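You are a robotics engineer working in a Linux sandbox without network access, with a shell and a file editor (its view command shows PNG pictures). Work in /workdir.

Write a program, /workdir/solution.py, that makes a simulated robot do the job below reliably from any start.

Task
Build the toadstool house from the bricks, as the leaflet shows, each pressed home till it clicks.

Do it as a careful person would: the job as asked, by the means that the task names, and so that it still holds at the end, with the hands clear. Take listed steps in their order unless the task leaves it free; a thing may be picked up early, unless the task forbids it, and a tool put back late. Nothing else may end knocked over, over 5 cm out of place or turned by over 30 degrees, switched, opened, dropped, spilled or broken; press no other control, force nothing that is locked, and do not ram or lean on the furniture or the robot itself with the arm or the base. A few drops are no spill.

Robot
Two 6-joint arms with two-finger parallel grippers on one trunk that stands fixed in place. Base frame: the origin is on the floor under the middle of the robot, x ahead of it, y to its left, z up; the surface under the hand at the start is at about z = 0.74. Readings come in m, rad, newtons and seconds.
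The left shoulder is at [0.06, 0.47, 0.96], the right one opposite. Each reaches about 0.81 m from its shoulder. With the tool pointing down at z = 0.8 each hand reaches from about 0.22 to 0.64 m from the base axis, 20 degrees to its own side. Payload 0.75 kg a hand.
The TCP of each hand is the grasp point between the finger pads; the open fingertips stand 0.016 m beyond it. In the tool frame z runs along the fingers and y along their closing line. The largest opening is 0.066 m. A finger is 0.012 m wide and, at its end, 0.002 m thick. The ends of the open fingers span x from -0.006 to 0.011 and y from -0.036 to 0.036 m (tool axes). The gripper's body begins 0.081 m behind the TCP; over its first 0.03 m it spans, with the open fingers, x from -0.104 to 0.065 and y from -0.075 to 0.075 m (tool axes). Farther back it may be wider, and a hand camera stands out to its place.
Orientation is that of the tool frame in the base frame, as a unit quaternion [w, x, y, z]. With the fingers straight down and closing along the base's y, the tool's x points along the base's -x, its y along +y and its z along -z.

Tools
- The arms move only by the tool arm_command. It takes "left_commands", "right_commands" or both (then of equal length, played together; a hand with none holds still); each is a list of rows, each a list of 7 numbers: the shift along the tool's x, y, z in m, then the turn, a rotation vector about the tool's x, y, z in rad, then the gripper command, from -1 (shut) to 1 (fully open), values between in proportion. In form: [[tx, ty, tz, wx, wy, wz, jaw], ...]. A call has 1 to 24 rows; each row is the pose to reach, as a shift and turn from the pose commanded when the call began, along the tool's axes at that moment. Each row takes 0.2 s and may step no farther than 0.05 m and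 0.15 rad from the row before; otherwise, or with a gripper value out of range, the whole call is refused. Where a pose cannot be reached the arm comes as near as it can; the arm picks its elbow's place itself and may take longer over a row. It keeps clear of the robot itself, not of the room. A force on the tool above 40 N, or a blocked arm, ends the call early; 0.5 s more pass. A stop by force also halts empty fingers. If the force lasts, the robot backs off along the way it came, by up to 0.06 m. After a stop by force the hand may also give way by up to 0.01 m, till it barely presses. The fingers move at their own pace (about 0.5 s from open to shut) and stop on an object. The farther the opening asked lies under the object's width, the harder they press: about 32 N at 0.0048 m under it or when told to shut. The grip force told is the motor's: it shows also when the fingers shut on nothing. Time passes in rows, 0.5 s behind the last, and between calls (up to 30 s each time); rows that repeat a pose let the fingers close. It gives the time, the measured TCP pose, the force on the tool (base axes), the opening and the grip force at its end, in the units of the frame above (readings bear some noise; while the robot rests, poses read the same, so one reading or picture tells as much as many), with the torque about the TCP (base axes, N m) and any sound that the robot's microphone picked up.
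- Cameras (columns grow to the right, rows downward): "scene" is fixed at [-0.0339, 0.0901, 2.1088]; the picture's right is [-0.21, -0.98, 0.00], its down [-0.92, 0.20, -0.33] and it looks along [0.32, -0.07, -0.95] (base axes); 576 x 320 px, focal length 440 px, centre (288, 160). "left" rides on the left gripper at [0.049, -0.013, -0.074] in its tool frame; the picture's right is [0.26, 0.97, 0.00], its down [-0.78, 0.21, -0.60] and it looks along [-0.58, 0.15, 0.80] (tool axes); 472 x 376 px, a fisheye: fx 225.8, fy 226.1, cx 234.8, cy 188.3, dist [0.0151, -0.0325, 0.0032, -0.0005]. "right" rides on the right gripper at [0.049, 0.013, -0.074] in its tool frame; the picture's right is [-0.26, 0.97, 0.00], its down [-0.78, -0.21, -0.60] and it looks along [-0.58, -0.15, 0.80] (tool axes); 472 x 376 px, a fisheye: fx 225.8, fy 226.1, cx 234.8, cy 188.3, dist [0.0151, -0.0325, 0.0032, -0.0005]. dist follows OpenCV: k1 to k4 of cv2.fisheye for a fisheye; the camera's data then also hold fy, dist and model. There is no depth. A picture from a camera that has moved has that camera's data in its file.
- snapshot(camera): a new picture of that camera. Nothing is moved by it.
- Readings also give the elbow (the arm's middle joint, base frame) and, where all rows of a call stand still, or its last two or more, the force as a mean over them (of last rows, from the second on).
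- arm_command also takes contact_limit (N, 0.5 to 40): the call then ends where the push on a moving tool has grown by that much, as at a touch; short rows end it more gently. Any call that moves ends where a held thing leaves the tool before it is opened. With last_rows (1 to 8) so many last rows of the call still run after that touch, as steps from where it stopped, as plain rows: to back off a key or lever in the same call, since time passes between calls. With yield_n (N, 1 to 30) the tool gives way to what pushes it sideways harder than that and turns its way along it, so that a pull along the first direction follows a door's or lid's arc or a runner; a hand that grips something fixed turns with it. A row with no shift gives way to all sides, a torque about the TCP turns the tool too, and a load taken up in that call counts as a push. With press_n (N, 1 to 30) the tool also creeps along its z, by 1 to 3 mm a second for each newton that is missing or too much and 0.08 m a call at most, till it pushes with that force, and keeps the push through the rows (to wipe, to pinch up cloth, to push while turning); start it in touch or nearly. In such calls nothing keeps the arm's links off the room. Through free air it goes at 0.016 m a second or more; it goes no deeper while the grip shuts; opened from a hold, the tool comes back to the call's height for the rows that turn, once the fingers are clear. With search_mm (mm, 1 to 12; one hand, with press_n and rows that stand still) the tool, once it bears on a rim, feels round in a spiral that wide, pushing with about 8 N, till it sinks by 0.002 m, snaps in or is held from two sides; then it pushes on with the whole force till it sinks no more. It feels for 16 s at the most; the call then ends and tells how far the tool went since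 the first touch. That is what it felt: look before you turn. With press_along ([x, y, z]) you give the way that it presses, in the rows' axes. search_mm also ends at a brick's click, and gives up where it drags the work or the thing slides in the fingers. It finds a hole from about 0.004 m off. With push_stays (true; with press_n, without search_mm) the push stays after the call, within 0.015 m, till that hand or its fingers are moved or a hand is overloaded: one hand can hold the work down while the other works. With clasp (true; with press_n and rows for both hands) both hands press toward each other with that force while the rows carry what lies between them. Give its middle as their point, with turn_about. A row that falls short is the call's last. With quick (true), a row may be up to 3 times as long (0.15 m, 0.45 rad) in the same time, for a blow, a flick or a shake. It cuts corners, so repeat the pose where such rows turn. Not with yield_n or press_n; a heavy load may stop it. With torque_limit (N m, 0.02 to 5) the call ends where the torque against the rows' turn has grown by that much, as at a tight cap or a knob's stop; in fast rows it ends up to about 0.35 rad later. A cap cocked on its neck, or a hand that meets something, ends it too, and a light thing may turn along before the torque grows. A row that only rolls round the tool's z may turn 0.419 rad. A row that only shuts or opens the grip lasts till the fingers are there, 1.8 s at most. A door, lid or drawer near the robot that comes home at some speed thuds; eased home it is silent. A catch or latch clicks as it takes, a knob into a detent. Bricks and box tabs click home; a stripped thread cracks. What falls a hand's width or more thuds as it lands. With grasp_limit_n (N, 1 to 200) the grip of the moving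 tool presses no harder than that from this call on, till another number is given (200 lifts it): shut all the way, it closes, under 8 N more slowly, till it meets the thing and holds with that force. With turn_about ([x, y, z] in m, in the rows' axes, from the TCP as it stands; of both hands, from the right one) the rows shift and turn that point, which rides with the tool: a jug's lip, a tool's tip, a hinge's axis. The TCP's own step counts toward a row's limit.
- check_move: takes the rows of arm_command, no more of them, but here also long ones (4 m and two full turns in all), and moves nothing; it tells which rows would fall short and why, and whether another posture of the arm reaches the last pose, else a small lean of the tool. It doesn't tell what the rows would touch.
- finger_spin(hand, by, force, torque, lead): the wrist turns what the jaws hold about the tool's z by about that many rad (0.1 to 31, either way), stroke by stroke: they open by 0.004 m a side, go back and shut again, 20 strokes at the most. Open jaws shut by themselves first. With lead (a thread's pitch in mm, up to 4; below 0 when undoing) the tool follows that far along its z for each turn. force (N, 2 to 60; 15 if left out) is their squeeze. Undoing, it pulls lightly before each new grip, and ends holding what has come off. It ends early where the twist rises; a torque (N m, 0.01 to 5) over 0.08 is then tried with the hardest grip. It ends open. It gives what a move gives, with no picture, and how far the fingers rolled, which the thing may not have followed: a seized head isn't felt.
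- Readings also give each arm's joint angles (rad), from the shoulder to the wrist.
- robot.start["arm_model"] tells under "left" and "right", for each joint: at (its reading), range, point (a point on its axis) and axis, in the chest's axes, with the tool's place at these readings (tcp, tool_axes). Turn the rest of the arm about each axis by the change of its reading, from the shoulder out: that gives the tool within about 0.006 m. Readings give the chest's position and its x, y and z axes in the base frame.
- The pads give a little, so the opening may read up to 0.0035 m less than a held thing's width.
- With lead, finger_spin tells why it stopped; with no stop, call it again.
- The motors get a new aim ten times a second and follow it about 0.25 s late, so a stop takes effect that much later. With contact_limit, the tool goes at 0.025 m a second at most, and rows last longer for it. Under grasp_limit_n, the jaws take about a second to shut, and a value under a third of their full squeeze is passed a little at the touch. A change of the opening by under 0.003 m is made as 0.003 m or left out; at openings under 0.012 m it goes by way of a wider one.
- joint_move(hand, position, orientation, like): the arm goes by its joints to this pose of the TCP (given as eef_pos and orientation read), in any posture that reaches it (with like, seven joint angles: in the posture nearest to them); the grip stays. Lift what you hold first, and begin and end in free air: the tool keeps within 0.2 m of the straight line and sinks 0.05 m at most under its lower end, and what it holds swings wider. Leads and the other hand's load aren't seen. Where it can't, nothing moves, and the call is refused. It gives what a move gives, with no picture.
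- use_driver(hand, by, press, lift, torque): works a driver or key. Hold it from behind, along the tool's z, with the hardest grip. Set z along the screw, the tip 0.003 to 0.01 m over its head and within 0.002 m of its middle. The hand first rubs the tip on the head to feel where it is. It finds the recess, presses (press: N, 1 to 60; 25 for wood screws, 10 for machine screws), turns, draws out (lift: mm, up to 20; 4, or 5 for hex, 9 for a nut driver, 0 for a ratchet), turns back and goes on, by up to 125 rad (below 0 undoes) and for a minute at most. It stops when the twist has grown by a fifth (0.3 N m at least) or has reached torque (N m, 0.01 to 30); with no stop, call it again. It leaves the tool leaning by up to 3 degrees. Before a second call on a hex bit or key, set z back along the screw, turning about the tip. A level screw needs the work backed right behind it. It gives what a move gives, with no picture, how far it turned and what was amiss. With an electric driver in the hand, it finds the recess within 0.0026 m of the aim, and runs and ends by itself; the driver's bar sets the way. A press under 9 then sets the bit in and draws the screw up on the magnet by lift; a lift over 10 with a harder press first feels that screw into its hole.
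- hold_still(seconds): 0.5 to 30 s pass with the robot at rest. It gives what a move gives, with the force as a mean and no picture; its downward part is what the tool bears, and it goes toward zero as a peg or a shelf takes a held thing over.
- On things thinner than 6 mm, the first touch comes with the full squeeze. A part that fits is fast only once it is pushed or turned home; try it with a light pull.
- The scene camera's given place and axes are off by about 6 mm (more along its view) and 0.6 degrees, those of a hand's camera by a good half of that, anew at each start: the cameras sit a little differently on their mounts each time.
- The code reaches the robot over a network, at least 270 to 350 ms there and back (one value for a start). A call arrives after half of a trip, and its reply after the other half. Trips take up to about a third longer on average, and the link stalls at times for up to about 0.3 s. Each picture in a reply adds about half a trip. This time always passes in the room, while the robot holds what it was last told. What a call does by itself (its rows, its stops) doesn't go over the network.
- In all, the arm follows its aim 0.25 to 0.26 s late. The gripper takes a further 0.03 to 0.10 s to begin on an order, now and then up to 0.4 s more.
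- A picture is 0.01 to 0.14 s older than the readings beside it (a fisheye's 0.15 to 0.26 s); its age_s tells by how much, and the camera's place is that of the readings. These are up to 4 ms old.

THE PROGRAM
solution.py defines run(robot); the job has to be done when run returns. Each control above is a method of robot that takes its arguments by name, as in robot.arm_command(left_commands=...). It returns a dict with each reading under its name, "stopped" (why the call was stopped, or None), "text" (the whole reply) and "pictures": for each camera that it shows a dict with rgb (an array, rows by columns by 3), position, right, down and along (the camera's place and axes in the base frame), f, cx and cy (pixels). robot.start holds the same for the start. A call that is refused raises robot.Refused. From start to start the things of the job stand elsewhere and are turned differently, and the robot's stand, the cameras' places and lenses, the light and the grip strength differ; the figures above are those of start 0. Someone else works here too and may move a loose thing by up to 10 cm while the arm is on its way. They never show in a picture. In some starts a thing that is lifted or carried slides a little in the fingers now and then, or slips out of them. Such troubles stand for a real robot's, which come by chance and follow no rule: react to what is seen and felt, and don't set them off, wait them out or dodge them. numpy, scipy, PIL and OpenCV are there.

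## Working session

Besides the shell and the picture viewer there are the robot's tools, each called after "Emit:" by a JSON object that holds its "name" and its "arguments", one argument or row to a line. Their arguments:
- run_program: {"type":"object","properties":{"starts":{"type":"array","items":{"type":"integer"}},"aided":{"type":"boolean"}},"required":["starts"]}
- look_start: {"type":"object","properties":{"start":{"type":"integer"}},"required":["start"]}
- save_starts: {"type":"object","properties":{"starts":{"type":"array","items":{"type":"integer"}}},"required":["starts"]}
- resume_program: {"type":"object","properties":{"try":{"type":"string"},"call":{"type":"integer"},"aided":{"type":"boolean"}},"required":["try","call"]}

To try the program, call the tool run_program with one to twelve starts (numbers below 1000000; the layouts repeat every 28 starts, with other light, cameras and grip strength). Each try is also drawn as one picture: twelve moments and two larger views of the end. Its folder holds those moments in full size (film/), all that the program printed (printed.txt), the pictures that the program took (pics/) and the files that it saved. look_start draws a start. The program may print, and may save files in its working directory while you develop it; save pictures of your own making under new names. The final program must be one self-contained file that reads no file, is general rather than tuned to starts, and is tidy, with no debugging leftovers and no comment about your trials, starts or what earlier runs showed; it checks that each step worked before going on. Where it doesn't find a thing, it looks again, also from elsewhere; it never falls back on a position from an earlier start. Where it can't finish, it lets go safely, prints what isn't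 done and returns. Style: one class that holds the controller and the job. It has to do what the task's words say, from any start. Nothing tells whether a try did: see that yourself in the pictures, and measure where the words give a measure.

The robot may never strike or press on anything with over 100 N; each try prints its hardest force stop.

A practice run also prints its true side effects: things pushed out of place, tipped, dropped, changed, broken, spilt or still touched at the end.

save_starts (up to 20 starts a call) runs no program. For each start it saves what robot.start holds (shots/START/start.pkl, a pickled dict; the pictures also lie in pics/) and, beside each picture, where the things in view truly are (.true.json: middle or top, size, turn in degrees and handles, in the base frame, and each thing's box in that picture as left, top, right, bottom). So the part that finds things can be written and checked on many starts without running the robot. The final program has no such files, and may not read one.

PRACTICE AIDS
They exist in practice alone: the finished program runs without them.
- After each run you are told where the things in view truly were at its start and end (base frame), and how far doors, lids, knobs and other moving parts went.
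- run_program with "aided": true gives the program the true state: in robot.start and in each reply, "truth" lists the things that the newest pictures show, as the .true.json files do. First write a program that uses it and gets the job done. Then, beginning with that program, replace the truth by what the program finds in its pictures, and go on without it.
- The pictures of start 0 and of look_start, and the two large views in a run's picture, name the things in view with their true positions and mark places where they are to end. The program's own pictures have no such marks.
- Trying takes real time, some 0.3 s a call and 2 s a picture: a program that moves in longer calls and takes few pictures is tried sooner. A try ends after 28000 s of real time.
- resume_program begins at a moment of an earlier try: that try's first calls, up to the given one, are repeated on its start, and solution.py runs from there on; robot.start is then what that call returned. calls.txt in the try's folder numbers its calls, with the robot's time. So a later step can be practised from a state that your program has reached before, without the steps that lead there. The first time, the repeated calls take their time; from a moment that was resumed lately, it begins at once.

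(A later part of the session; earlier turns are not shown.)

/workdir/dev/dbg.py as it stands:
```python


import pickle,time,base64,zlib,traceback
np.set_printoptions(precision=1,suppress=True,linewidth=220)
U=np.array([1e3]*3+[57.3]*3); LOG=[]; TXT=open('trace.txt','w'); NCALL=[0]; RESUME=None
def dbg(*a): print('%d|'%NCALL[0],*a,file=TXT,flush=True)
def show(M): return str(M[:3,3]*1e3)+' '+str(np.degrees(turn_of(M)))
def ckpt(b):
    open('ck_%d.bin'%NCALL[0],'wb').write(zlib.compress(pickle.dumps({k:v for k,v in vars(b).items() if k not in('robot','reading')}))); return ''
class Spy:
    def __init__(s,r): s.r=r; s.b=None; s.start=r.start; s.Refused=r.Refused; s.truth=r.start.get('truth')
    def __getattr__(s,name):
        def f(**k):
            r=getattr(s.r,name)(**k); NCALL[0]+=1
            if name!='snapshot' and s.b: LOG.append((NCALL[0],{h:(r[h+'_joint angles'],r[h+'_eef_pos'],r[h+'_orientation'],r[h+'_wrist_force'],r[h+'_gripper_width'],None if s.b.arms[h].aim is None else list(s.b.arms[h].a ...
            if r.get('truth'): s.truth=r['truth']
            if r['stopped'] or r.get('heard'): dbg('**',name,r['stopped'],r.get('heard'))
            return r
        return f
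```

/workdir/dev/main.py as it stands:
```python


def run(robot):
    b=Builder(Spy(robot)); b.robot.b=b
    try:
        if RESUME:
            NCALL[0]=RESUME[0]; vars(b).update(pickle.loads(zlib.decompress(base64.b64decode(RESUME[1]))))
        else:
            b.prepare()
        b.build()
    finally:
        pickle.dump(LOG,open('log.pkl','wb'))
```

View /tmp/m.png

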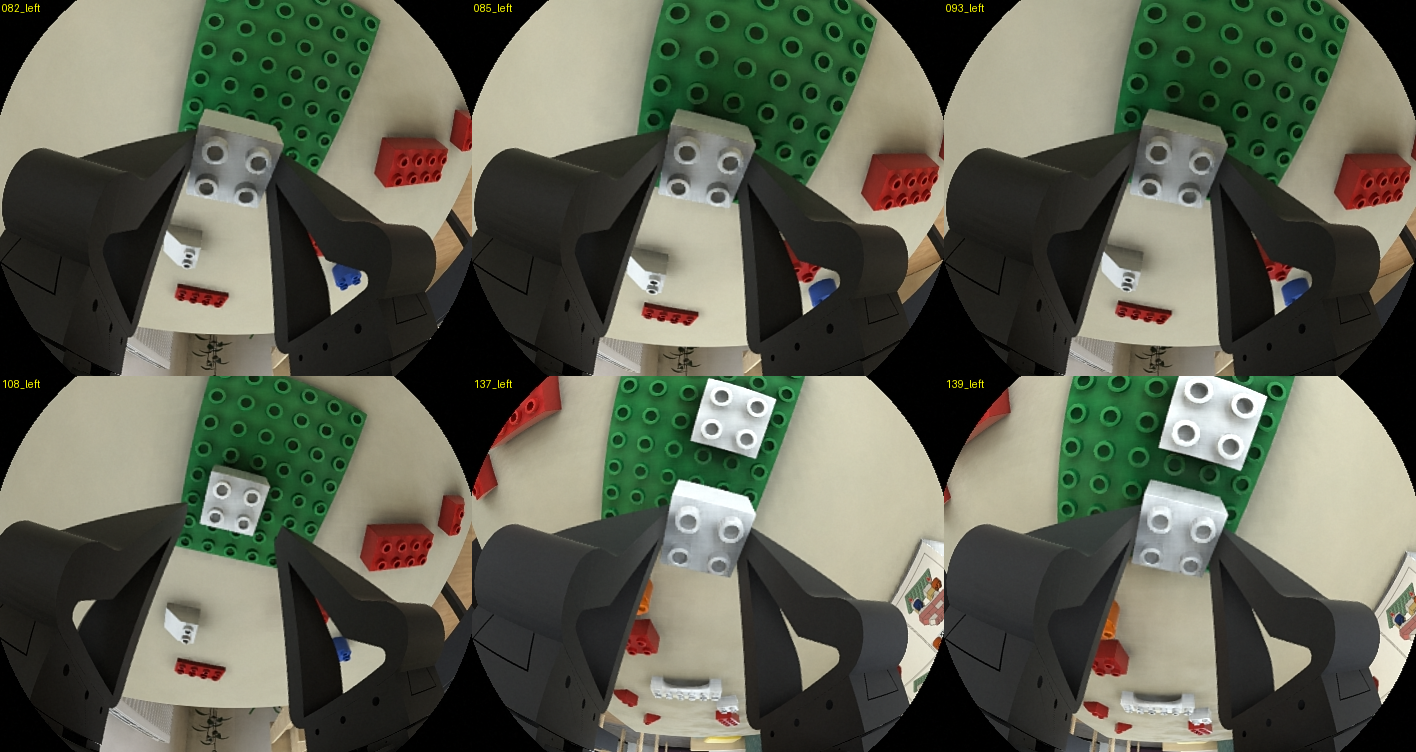

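```bash
cd /workdir && export OMP_NUM_THREADS=1; grep -n "MAP\|white" runs/032_start48/trace.txt | grep "MAP\|examine\|forget\|untracked" | sed 's/  */ /g' | awk '/MAP/{print substr($0,1,12) " MAP ... " substr($0,length($0)-60); next}{print}' | cut -c1-140 | head -70
```

```text
30:25| examine white [464.4 24.5] [('2x2', 168, 0.67, 0.85), ('slope', 127, 0.59, 0.83)]
34:25| examine white [381.5 -76.8] [('2x2', 177, 0.68, 0.9), ('slope', 146, 0.67, 0.9)]
46:30| examine white [ 598.8 -217.5] [('arch', 247, 0.51, 0.93), ('slope', 26, 0.3, 0.4), ('2x2', 5, 0.28, 0.41)]
56:36| examine white [ 438.1 -320.3] [('2x2', 155, 0.57, 0.87), ('slope', 133, 0.59, 0.86)]
64:44| examine white [ 277.7 -601.1] [('slope', 30, 0.34, 0.54), ('2x2', 2, 0.3, 0.54), ('arch', -15, 0.24, 0.53)]
66:46| examine white [ 344.9 -594. ] [('slope', 5, 0.19, 0.53), ('2x2', -22, 0.16, 0.53)]
68:48| examine white [ 410.2 -594.9] [('slope', 24, 0.21, 0.67), ('2x2', -4, 0.16, 0.68)]
69:50| examine white [ 477.3 -599.7] [('slope', 4, 0.14, 0.44), ('2x2', -8, 0.11, 0.5)]
77:71| examine white [766.5 343.3] [('slope', -43, 0.1, 0.16), ('2x2', -75, 0.08, 0.18), ('arch', -181, 0.09, 0.43)]
80:73| MAP [ MAP ... 5, 450]), ('gbase', [399, 284])] missing [('white', 'slope')]
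82:77| examine white [470.2 31.4] [('slope', -70, 0.02, 0.02), ('2x2', -103, 0.02, 0.02), ('arch', -188, 0.05, -0.0)]
83:77| forget white 2x2
86:77| examine white [466.7 131.2] [('2x2', 146, 0.72, 0.58), ('slope', 112, 0.46, 0.84)]
88:80| examine white [467.4 122.9] [('2x2', 182, 0.73, 0.86), ('slope', 141, 0.67, 0.85), ('arch', -59, 0.11, 0.49)]
111:104| examine white [389.3 -71. ] [('2x2', 170, 0.72, 0.8), ('slope', 127, 0.61, 0.79), ('arch', -74, 0.14, 0.48)]
196:200| examine white [ 598.3 -210.9] [('arch', 344, 0.78, 0.89), ('2x2', 138, 0.64, 0.61), ('slope', 106, 0.6, 0.61)]
293:328| examine white [ 436.4 -320.4] [('2x2', 188, 0.75, 0.88), ('slope', 144, 0.68, 0.87), ('arch', -35, 0.24, 0.23)]
484:556| examine white [254.6 585.9] [('2x2', -1, 0.01, 0.13), ('slope', -10, 0.01, 0.16)]
495:588| examine white [758.6 356.1] [('slope', -41, 0.12, 0.15), ('2x2', -72, 0.1, 0.15), ('arch', -182, 0.14, 0.31)]
496:609| examine white [ 481. -598.4] [('slope', 27, 0.09, 0.54), ('2x2', -7, 0.07, 0.47)]
497:611| examine white [ 411.1 -600.4] [('slope', 16, 0.21, 0.61), ('2x2', -16, 0.16, 0.61)]
498:613| examine white [ 346.2 -596.8] [('slope', 6, 0.18, 0.53), ('2x2', -28, 0.16, 0.52)]
500:615| examine white [ 275.1 -604.9] [('slope', 29, 0.33, 0.56), ('2x2', -1, 0.29, 0.57), ('arch', -135, 0.18, 0.54)]
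503:617| MAP MAP ... 8, 134]), ('gbase', [397, 291])] missing [('white', 'slope')]
505:625| examine white [254.7 585.8] [('slope', -10, 0.02, 0.15), ('2x2', -11, 0.02, 0.15)]
517:657| examine white [728.7 346.5] [('slope', -36, 0.17, 0.14), ('2x2', -73, 0.1, 0.16)]
518:657| examine white [786.7 366.1] [('slope', 8, 0.22, 0.53), ('2x2', -28, 0.19, 0.46)]
519:678| examine white [ 478.4 -601.2] [('slope', 6, 0.16, 0.41), ('2x2', -12, 0.12, 0.41)]
520:680| examine white [ 409.4 -597. ] [('slope', 21, 0.21, 0.63), ('2x2', -11, 0.17, 0.63)]
521:682| examine white [ 345.9 -597.2] [('slope', 1, 0.19, 0.51), ('2x2', -27, 0.15, 0.52)]
523:684| examine white [ 276.2 -606.1] [('slope', 24, 0.34, 0.51), ('2x2', -2, 0.29, 0.56), ('arch', -126, 0.2, 0.58)]
525:686| MAP MAP ... 8, 134]), ('gbase', [397, 291])] missing [('white', 'slope')]
527:694| examine white [253.4 585.1] [('2x2', -8, 0.02, 0.15), ('slope', -10, 0.03, 0.18)]
538:726| examine white [756.6 356.6] [('slope', -43, 0.11, 0.16), ('2x2', -69, 0.09, 0.18), ('arch', -180, 0.14, 0.31)]
539:747| examine white [ 479.2 -602. ] [('slope', 13, 0.13, 0.5), ('2x2', -14, 0.1, 0.44)]
540:749| examine white [ 410.9 -597. ] [('slope', 18, 0.22, 0.61), ('2x2', -13, 0.16, 0.61)]
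541:751| examine white [ 346.4 -596.3] [('slope', 1, 0.19, 0.5), ('2x2', -31, 0.16, 0.5)]
543:753| examine white [ 277. -606.3] [('slope', 32, 0.33, 0.56), ('2x2', 2, 0.29, 0.56), ('arch', -119, 0.2, 0.58)]
545:755| MAP MAP ... 8, 134]), ('gbase', [397, 291])] missing [('white', 'slope')]
547:763| examine white [254.6 585.9] [('slope', 4, 0.01, 0.18), ('2x2', 0, 0.02, 0.14)]
558:795| examine white [763.3 348.8] [('slope', -37, 0.14, 0.16), ('2x2', -71, 0.1, 0.16), ('arch', -183, 0.09, 0.43)]
559:816| examine white [ 477.4 -600.4] [('slope', 10, 0.16, 0.49), ('2x2', -10, 0.13, 0.47)]
560:818| examine white [ 411.6 -597.3] [('slope', 12, 0.19, 0.61), ('2x2', -12, 0.16, 0.62)]
561:820| examine white [ 345.9 -597.4] [('slope', 3, 0.2, 0.5), ('2x2', -30, 0.16, 0.5)]
563:822| examine white [ 276.1 -605.7] [('slope', 35, 0.33, 0.57), ('2x2', 3, 0.29, 0.56), ('arch', -143, 0.18, 0.55)]
565:824| MAP MAP ... 8, 134]), ('gbase', [397, 291])] missing [('white', 'slope')]
567:832| examine white [252.9 583.8] [('2x2', -38, 0.01, 0.07), ('slope', -58, 0.01, 0.02)]
579:864| examine white [764.1 348.6] [('slope', -42, 0.11, 0.15), ('2x2', -76, 0.1, 0.14), ('arch', -181, 0.14, 0.31)]
580:885| examine white [ 479.1 -597.8] [('slope', 9, 0.1, 0.49), ('2x2', -17, 0.1, 0.38)]
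581:887| examine white [ 408.9 -601. ] [('slope', 21, 0.21, 0.62), ('2x2', -13, 0.16, 0.63)]
582:889| examine white [ 344.8 -599.5] [('slope', 9, 0.19, 0.52), ('2x2', -19, 0.16, 0.53)]
584:891| examine white [ 277.6 -599.5] [('slope', 34, 0.34, 0.56), ('2x2', 4, 0.3, 0.56)]
586:893| MAP MAP ... 8, 134]), ('gbase', [397, 291])] missing [('white', 'slope')]
588:901| examine white [334.5 329.3] []
589:901| examine white [254.7 585.8] [('2x2', 0, 0.01, 0.15), ('slope', -13, 0.01, 0.15)]
601:933| examine white [772.4 360.1] [('slope', -2, 0.2, 0.44), ('2x2', -31, 0.17, 0.47), ('arch', -147, 0.18, 0.43)]
602:954| examine white [ 475.9 -602.7] [('slope', 13, 0.13, 0.5), ('2x2', -13, 0.12, 0.42)]
603:956| examine white [ 412.5 -596.7] [('slope', 14, 0.2, 0.59), ('2x2', -18, 0.17, 0.59)]
604:958| examine white [ 346.3 -596.4] [('slope', 5, 0.2, 0.5), ('2x2', -29, 0.16, 0.51)]
606:960| examine white [ 276.4 -606.4] [('slope', 29, 0.34, 0.54), ('2x2', 2, 0.29, 0.54), ('arch', -120, 0.2, 0.58)]
608:962| MAP MAP ... 8, 134]), ('gbase', [397, 291])] missing [('white', 'slope')]
```

```bash
cd /workdir; ls src dev runs | head -150; wc -l src/*; cat dev/mk.sh
```

```text
dev:
band.py
base.py
cal14.pkl
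cam.py
cls1.py
col.py
dbg.py
e1.py
e2.py
e3.py
e4.py
ed.py
exp_common.py
kin.py
kp.py
layouts.pkl
ld.py
lg.py
lib.py
main.py
mk.sh
mont.py
p1.py
pic.py
pk.py
pr.py
proto.py
s1.py
s2.py
s3.py
sync.py
t1.py
t2.py
t3.py
t4.py
t5.py
t6.py
t7.py
t8.py
tr.sh
tries.py
vis.py

runs:
003_start14
004_start0
005_start0
006_start14
007_start16
008_start16
009_start16
010_start16
010_start19
010_start22
011_start22
013_start1
013_start11
013_start12
013_start18
013_start20
013_start24
013_start3
013_start7
014_start20
014_start3
015_start1
015_start11
015_start12
015_start20
015_start22
015_start24
015_start3
015_start7
016_start0
016_start11
016_start12
016_start18
016_start2
016_start21
016_start24
016_start26
016_start3
016_start7
017_start1
017_start10
017_start13
017_start14
017_start2
017_start24
017_start26
017_start4
017_start5
017_start6
017_start8
017_start9
018_start5
019_start5
020_start5
021_start0
022_start4
023_start4
024_start4
025_start4
026_start8
027_start1
027_start10
027_start15
027_start16
027_start17
027_start19
027_start20
027_start22
027_start23
027_start25
027_start27
027_start5
028_start22
029_start22
030_start16
031_start1
031_start10
031_start15
031_start16
031_start29
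031_start32
031_start35
031_start37
031_start40
031_start42
031_start46
031_start49
032_start28
032_start30
032_start31
032_start34
032_start36
032_start39
032_start41
032_start45
032_start47
032_start48
032_start52
032_start54

src:
a_geometry.py
b_shapes.py
c_vision.py
d_arm.py
   80 src/a_geometry.py
   83 src/b_shapes.py
  204 src/c_vision.py
  106 src/d_arm.py
   81 src/e_room.py
   71 src/f_find.py
  120 src/g_plan.py
  414 src/k_control.py
  637 src/l_job.py
 1796 total
#!/bin/sh
# mk.sh [run_dir call]
cd /workdir && cat src/[a-z]_*.py dev/dbg.py dev/main.py > solution.py
if [ -n "$2" ]; then echo "RESUME=($2,'$(base64 -w0 runs/$1/ck_$2.bin)')" >> solution.py; fi
if [ -n "$3" ]; then cat $3 >> solution.py; fi
python -m py_compile solution.py && wc solution.py
```

```bash
cd /workdir; cat src/a_*; cat src/b_*
```

```text
"""Builds the toadstool house of the leaflet from toy bricks with two arms and their cameras."""
from itertools import islice
from types import SimpleNamespace as Record

import cv2
import numpy as np
from scipy.spatial.transform import Rotation

TABLE = 0.74
PITCH, BRICK_H, PLATE_H = 0.016, 0.0192, 0.0064
STUD_H, STUD_R, HOLE_R = 0.0042, 0.0047, 0.0030
WIDE, FORCE_LIMIT = 0.066, 36
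UP = np.array([0.0, 0.0, 1.0])
DOWN = np.diag([-1.0, 1.0, -1.0])


# ---------------------------------------------------------------- rigid motions

def turn(vector):
    return Rotation.from_rotvec(vector).as_matrix()


def turn_of(matrix):
    return Rotation.from_matrix(matrix[:3, :3]).as_rotvec()


def rot_y(angle):
    c, s = np.cos(angle), np.sin(angle)
    return np.array([[c, 0, s], [0, 1, 0], [-s, 0, c]])


def rot_z(angle):
    c, s = np.cos(angle), np.sin(angle)
    return np.array([[c, -s, 0], [s, c, 0], [0, 0, 1]])


def pose(rotation=np.eye(3), place=(0, 0, 0)):
    result = np.eye(4)
    result[:3, :3], result[:3, 3] = rotation, place
    return result


def shift(x=0.0, y=0.0, z=0.0):
    return pose(place=(x, y, z))


def on_table(xy, yaw):
    return pose(rot_z(yaw), (xy[0], xy[1], TABLE))


def inverse(frame):
    return pose(frame[:3, :3].T, -frame[:3, :3].T @ frame[:3, 3])


def apply(frame, points):
    return np.asarray(points) @ frame[:3, :3].T + frame[:3, 3]


def yaw_of(frame):
    return np.arctan2(frame[1, 0], frame[0, 0])


def gap(a, b):
    """The shift and turn that take frame b to frame a, in the axes that both are given in."""
    return np.r_[a[:3, 3] - b[:3, 3], turn_of(a[:3, :3] @ b[:3, :3].T)]


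def nudged(frame, step):
    return pose(turn(step[3:]) @ frame[:3, :3], frame[:3, 3] + step[:3])


def grid(*axes):
    return np.stack(np.meshgrid(*axes, indexing="ij"), -1).reshape(-1, len(axes))


def span(half, step):
    return np.arange(-np.floor(half / step + 1e-6), np.floor(half / step + 1e-6) + 1) * step


norm = np.linalg.norm


# ---------------------------------------------------------------- the bricks' shapes

EDGE, STUD, HOLE = 0, 1, 2


def make_shape(columns, rows, height, form="box"):
    """A brick about the middle of its foot: convex solids, edge samples and skin samples."""
    a, b, h = columns * PITCH / 2 - 1e-4, rows * PITCH / 2 - 1e-4, height
    studs = grid(np.arange(columns) - (columns - 1) / 2, np.arange(rows) - (rows - 1) / 2, [0]) * PITCH + h * UP
    edges, solids = [], []

    def line(p, q):
        p, q = np.array(p), np.array(q)
        count = max(1, int(norm(q - p) / 0.0025))
        edges.extend(np.r_[p + (q - p) * (i + 0.5) / count, (q - p) / norm(q - p), EDGE] for i in range(count))

    def circle(centre, radius, count, role):
        for t in (np.arange(count) + 0.5) * 2 * np.pi / count:
            edges.append(np.r_[centre + radius * np.array([np.cos(t), np.sin(t), 0]), -np.sin(t), np.cos(t), 0, role])

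    profile = [(-a, 0), (a, 0), (a, h), (-a, h)]
    if form == "slope":
        profile, studs = [(-a, 0), (a, 0), (a, 0.0067), (0, h), (-a, h)], studs[studs[:, 0] < 0]
    prisms, sides = [profile], list(zip(profile, profile[1:] + profile[:1]))
    if form == "arch":
        c = a - PITCH
        prisms = [[(x0, z), (x1, z), (x1, h), (x0, h)] for x0, x1, z in ((-a, -c, 0), (c, a, 0), (-c, c, 0.0128))]
        sides = sides[1:] + [((-a, 0), (-c, 0)), ((c, 0), (a, 0))]
    if form == "round":
        t = np.arange(16) * np.pi / 8
        solids.append(np.r_[np.c_[np.cos(t), np.sin(t), 0 * t, 0 * t - 0.985 * a], [[0, 0, -1, 0], [0, 0, 1, -h]]])
        for z in (0, h):
            circle(z * UP, a, 40, EDGE)
    else:
        for (x0, z0), (x1, z1) in sides:
            for y in (-b, b):
                line((x0, y, z0), (x1, y, z1))
        for x, z in profile:
            line((x, -b, z), (x, b, z))
        for prism in prisms:
            planes = [[0, 1, 0, -b], [0, -1, 0, -b]]
            for (x0, z0), (x1, z1) in zip(prism, prism[1:] + prism[:1]):
                n = np.array([z1 - z0, x0 - x1]) / np.hypot(z1 - z0, x0 - x1)
                planes.append([n[0], 0, n[1], -n @ (x0, z0)])
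            solids.append(np.array(planes))
    for stud in studs:
        circle(stud + STUD_H * UP, STUD_R, 10, STUD)
        circle(stud + STUD_H * UP, HOLE_R, 10, HOLE)
    edges = np.array(edges)
    edges[:, :3] *= 0.992 if form == "round" else 1
    inner = grid(span(a - 0.002, 0.0045), span(b - 0.002, 0.0045), np.arange(0.002, h, 0.005))
    inner = inner[np.any([(inner @ s[:, :3].T + s[:, 3]).max(1) < -0.001 for s in solids], 0)]
    ring = grid(span(a + 0.006, 0.003), span(b + 0.006, 0.003), [0.002, h])
    beyond = norm(ring[:, :2], axis=1) - a if form == "round" else (np.abs(ring[:, :2]) - (a, b)).max(1)
    return Record(half=np.array([a, b]), height=h, studs=studs, solids=solids, edges=edges, inner=inner,
                  ring=ring[(beyond > 0.0015) & (beyond < 0.0055)], corners=grid([-a, a], [-b, b], [0, h + STUD_H]),
                  period={"slope": 2 * np.pi}.get(form, np.pi / 2 if columns == rows else np.pi))


SHAPES = {"base": make_shape(8, 6, PLATE_H), "2x2": make_shape(2, 2, BRICK_H), "2x4": make_shape(4, 2, BRICK_H),
          "flat": make_shape(4, 2, PLATE_H), "slope": make_shape(2, 2, BRICK_H, "slope"),
          "arch": make_shape(6, 2, BRICK_H, "arch"), "round": make_shape(2, 2, BRICK_H, "round")}


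def hides(shape, frame, points, eye, through=False):
    """Which points the shape hides from the eye; with through, which sight lines meet it at all."""
    points, eye = apply(inverse(frame), points), apply(inverse(frame), eye)
    way = eye - points
    first = -9.0 if through else 0.0
    hidden = np.zeros(len(points), bool)
    for planes in shape.solids:
        rate = way @ planes[:, :3].T
        rate[np.abs(rate) < 1e-12] = 1e-12
        t = -(points @ planes[:, :3].T + planes[:, 3] + (-0.001 if through else 0.0002)) / rate
        hidden |= np.where(rate < 0, t, first).max(1).clip(first) < np.where(rate > 0, t, 1).min(1)
    for part in (0.15, 0.55, 0.95):
        t = (shape.height + STUD_H * part - points[:, 2]) / np.where(np.abs(way[:, 2]) < 1e-9, 1e-9, way[:, 2])
        at = points[:, :2] + t[:, None] * way[:, :2]
        near = (t > first) & (t < 1) & (np.abs(at) < shape.half + 0.001).all(1)
        hidden[near] |= (norm(at[near, None] - shape.studs[:, :2], axis=2) < STUD_R + 0.0004).any(1)
    return hidden
```

```bash
cd /workdir; cat src/c_*
```

```text
# ---------------------------------------------------------------- pictures

HUES = {"red": (0, 26), "orange": (-49, 20), "yellow": (-86, 17), "green": (-153, 35), "blue": (122, 35)}
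COLOURS = list(HUES) + ["white"]


def given_pose(picture):
    u, _, v = np.linalg.svd(np.stack([picture["right"], picture["down"], picture["along"]], 1))
    return pose(u @ v, picture["position"])


def project(view, points):
    lens, local = view.lens, apply(inverse(view.pose), points)
    if "dist" not in lens:
        return local[..., :2] / local[..., 2:] * lens["f"] + (lens["cx"], lens["cy"])
    radius = np.hypot(local[..., 0], local[..., 1]) + 1e-12
    angle = np.arctan2(radius, local[..., 2])
    scale = angle * np.polyval(np.r_[lens["dist"][::-1], 1], np.minimum(angle, 1.5) ** 2) / radius
    return local[..., :2] * scale[..., None] * (lens["f"], lens["fy"]) + (lens["cx"], lens["cy"])


def unproject(view, pixels, height):
    """Where the sight lines of the pixels meet the level plane at this height."""
    lens = view.lens
    flat = (np.asarray(pixels, float) - (lens["cx"], lens["cy"])) / (lens["f"], lens.get("fy", lens["f"]))
    way = np.concatenate([flat, np.ones_like(flat[..., :1])], -1)
    if "dist" in lens:
        angle = radius = norm(flat, axis=-1, keepdims=True) + 1e-12
        for _ in range(5):
            angle = np.minimum(radius / np.polyval(np.r_[lens["dist"][::-1], 1], angle ** 2), 1.5)
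        way = np.concatenate([flat / radius * np.sin(angle), np.cos(angle)], -1)
    way = way @ view.pose[:3, :3].T
    return view.pose[:3, 3] + way * (height - view.pose[2, 3]) / np.minimum(way[..., 2:], -1e-3)


def lookup(layer, pixels):
    rows = np.clip(pixels[..., 1] + 0.5, 0, layer.shape[0] - 1).astype(int)
    return layer[rows, np.clip(pixels[..., 0] + 0.5, 0, layer.shape[1] - 1).astype(int)]


def make_view(picture, camera=None):
    """A picture with its camera's pose, the parts of it that the robot covers, and its colour and edge layers."""
    view = Record(lens=picture, pose=given_pose(picture) if camera is None else camera)
    image = view.image = cv2.GaussianBlur(picture["rgb"].astype(np.float32), (0, 0), 0.7)
    top, low = image.max(2), image.min(2)
    pixels = grid(np.arange(image.shape[1], step=4), np.arange(image.shape[0], step=4))
    floor = unproject(view, pixels, TABLE)
    plain = lookup((low > 70) & (low > 0.5 * top), pixels)
    work = plain & (np.abs(floor[:, :2] - (0.43, 0.03)) < (0.17, 0.5)).all(1)
    table = view.table = np.median(lookup(image, pixels[work if work.sum() > 200 else plain | ~plain.any()]), 0) + 1
    dark = (top < min(105, 0.52 * table.max())) & (top - low < 14 + 0.15 * top)
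    dark = cv2.morphologyEx(dark.astype(np.uint8), cv2.MORPH_OPEN, np.ones((3, 3), np.uint8))
    _, labels, stats, _ = cv2.connectedComponentsWithStats(dark)
    robot = (stats[:, 4] > 600)[labels] & (labels > 0)
    view.clear = cv2.dilate(robot.astype(np.uint8), np.ones((7, 7), np.uint8)) == 0
    view.clear[:3] = view.clear[-3:] = view.clear[:, :3] = view.clear[:, -3:] = False
    logs = np.log(image / table + 0.06)
    redness, blueness = logs[..., 0] - logs[..., 1], logs[..., 2] - logs[..., 1]
    chroma, hue = np.hypot(redness, blueness), np.degrees(np.arctan2(blueness, redness))
    strong = np.clip((chroma - 0.3) / 0.25, 0, 1)
    layers = [strong * (np.abs((hue - middle + 180) % 360 - 180) < half) for middle, half in HUES.values()]
    view.pale = (0.9 * blueness - 0.4 * redness) * (1 - strong)
    layers.append(np.clip(view.pale / 0.11, 0, 1))
    view.colours = np.stack(layers, 2).astype(np.float32)
    gx, gy = (cv2.Sobel(image, cv2.CV_32F, *order) / 8 for order in ((1, 0), (0, 1)))
    power = (gx * gx + gy * gy).sum(2, keepdims=True)
    view.grain = np.stack([(gx * gx - gy * gy).sum(2), 2 * (gx * gy).sum(2)], 2) / (power + 5.0 ** 2)
    return view


def unhidden(view, points, solids, through=False):
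    keep = np.ones(len(points), bool)
    for kind, frame in solids:
        keep[keep] = ~hides(SHAPES[kind], frame, points[keep], view.pose[:3, 3], through)
    return keep


def visible_edges(view, parts, frame, others, masked=True):
    """Rows of point, direction and role, in the frame's axes, of the parts' edges that the camera can see."""
    edges = np.vstack([np.c_[apply(p.pose, e[:, :3]), e[:, 3:6] @ p.pose[:3, :3].T, e[:, 6]]
                       for p in parts for e in [SHAPES[p.kind].edges]])
    if masked:
        edges = edges[lookup(view.clear, project(view, apply(frame, edges[:, :3])))]
    return edges[unhidden(view, apply(frame, edges[:, :3]), [(p.kind, frame @ p.pose) for p in parts] + list(others))]


def across(view, frame, edges):
    """The edge samples in the room and in the picture, and their normals there (inward on a circle)."""
    points = apply(frame, edges[:, :3])
    pixels = project(view, points)
    along = project(view, points + 1e-4 * edges[:, 3:6] @ frame[:3, :3].T) - pixels
    return points, pixels, along[:, ::-1] * (1, -1) / (norm(along, axis=1, keepdims=True) + 1e-12)


def edge_offsets(view, pixels, normals, roles, reach):
    """How far along its normal each sample's edge lies in the picture, and how much to trust that."""
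    steps = span(reach + 0.5, 0.5)
    at = (pixels[:, None] + steps[:, None] * normals[:, None]).astype(np.float32)
    profile = cv2.remap(view.image, at[..., 0], at[..., 1], cv2.INTER_LINEAR, borderMode=cv2.BORDER_REPLICATE)
    slope, steps = profile[:, 2:] - profile[:, :-2], steps[1:-1]
    signed = slope.sum(2) / np.sqrt(3) * np.where(roles == HOLE, -1, 1)[:, None]
    power = np.where(roles[:, None] == EDGE, norm(slope, axis=2), signed.clip(0))
    left, middle, right = power[:, :-2], power[:, 1:-1], power[:, 2:]
    merit = ((middle >= left) & (middle > right)) * np.sqrt(middle) * np.exp(-0.72 * (steps[1:-1] / reach) ** 2)
    best = (np.arange(len(pixels)), merit.argmax(1))
    left, middle, right = left[best], middle[best], right[best]
    offsets = steps[1:-1][best[1]] + 0.25 * (left - right) / np.minimum(left - 2 * middle + right, -1e-6)
    return offsets.clip(-reach, reach), (merit[best] > 0) * middle ** 2 / (middle ** 2 + 8.0 ** 2)


def fit_edges(view, edges_at, frame, spread, reaches=(4, 3, 2, 2, 1.5)):
    """Moves the frame till its edges lie on those of the picture; spread is its doubt along and about its axes."""
    start, edges = frame, None
    axes = np.kron(np.eye(2), start[:3, :3])
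    prior = axes @ np.diag(np.asarray(spread, float) ** -2) @ axes.T
    for index, reach in enumerate(reaches):
        edges = edges_at(frame) if index % 2 == 0 else edges
        if len(edges) < 12:
            return Record(pose=start, match=0.0, count=0, information=np.zeros((6, 6)))
        points, pixels, normals = across(view, frame, edges)
        offsets, trust = edge_offsets(view, pixels, normals, edges[:, 6], reach)
        rates = np.stack([((project(view, points + 1e-5 * d) - pixels) * normals).sum(1) * 1e5 for d in np.eye(3)], 1)
        rates = np.c_[rates, np.cross(points - frame[:3, 3], rates)]
        step = np.zeros(6)
        for power in (1, 1, 2, 2):
            weights = trust / (1 + ((offsets - rates @ step) / (0.25 * reach)) ** 2) ** power
            information = rates.T @ (rates * weights[:, None])
            step = np.linalg.solve(information + prior, rates.T @ (weights * offsets) - prior @ gap(frame, start))
        frame = nudged(frame, step)
    match = float(np.mean(trust * (np.abs(offsets - rates @ step) < 0.8)))
    return Record(pose=frame, match=match, count=len(edges), information=information)


def colour_samples(view, parts, frame, others):
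    """Points, in the frame's axes, that should show a part's colour (weight above 0) or should not (below 0)."""
    points, colours, weights = [], [], []
    solids = [(p.kind, frame @ p.pose) for p in parts]
    for index, part in enumerate(parts):
        shape = SHAPES[part.kind]
        rest = solids[:index] + solids[index + 1:] + list(others)
        inner, ring = apply(part.pose, shape.inner), apply(part.pose, shape.ring)
        inner = inner[unhidden(view, apply(frame, inner), rest)]
        ring = ring[unhidden(view, apply(frame, ring), solids + list(others), through=True)]
        for chosen, sign in ((inner, 1.0), (ring, -1.0)):
            points.append(chosen)
            colours += [COLOURS.index(part.colour)] * len(chosen)
            weights += [sign] * len(chosen)
    return np.vstack(points), np.array(colours, int), np.array(weights)


def colour_score(view, samples, frame, moves):
    """For each shift of the frame: the share of right colour within the outline, less that just outside it."""
    points, colours, signs = samples
    pixels = project(view, apply(frame, points) + moves[:, None])
    shown = np.take_along_axis(lookup(view.colours, pixels), colours[None, :, None], 2)[..., 0]
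    clear = lookup(view.clear, pixels)
    inside, outside = (((shown * clear) @ side) / np.maximum(clear @ side, 0.35 * side.sum() + 1)
                       for side in (1.0 * (signs > 0), 1.0 * (signs < 0)))
    return inside - outside


def thinned(count, most):
    return np.random.default_rng(0).permutation(count)[:most]


def search(view, parts, guess, reach, yaws, others=(), keep=2):
    """The likeliest frames within reach of the guess, turned by any of the yaws, by colour and run of the edges."""
    step = max(0.002, reach / 12)
    moves = grid(span(reach, step), span(reach, step), [0])
    blur = 0.5 * step * view.lens["f"] / norm(guess[:3, 3] - view.pose[:3, 3])
    grain = cv2.GaussianBlur(view.grain * view.clear[..., None], (0, 0), max(blur, 0.5))
    found = []
    for yaw in yaws:
        frame = pose(rot_z(yaw) @ guess[:3, :3], guess[:3, 3])
        edges = visible_edges(view, parts, frame, others, masked=False)
        points, _, normals = across(view, frame, edges[thinned(len(edges), 260)])
        doubled = np.c_[normals[:, 0] ** 2 - normals[:, 1] ** 2, 2 * normals.prod(1)]
        score = (lookup(grain, project(view, points + moves[:, None])) * doubled).sum((1, 2)) / max(len(points), 1)
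        samples = colour_samples(view, parts, frame, others)
        score += 0.6 * colour_score(view, [s[thinned(len(s), 260)] for s in samples], frame, moves)
        found += [(score[i], moves[i], yaw) for i in np.argsort(-score)[:12]]
    best = []
    for _, move, yaw in sorted(found, key=lambda entry: -entry[0]):
        if len(best) < keep and all(norm(move - m) > 3 * step or abs(yaw - y) > 0.4 for m, y in best):
            best.append((move, yaw))
    return [pose(rot_z(yaw) @ guess[:3, :3], guess[:3, 3] + move) for move, yaw in best]


def locate(view, parts, guesses, spread, others=(), masked=True):
    """The best fit of the parts from any of the guesses; its merit joins the edges' and the colours' match."""
    def edges_at(frame):
        return visible_edges(view, parts, frame, others, masked)

    fits = [fit_edges(view, edges_at, guess, spread, (5, 4, 3, 3, 2, 2, 1.5)) for guess in guesses]
    for fit in fits:
        fit.colour = colour_score(view, colour_samples(view, parts, fit.pose, others), fit.pose, np.zeros((1, 3)))[0]
        fit.merit = fit.match + 0.5 * fit.colour
    return max(fits, key=lambda fit: fit.merit)


def part(kind, colour, frame=np.eye(4)):
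    return Record(kind=kind, colour=colour, pose=frame)
```

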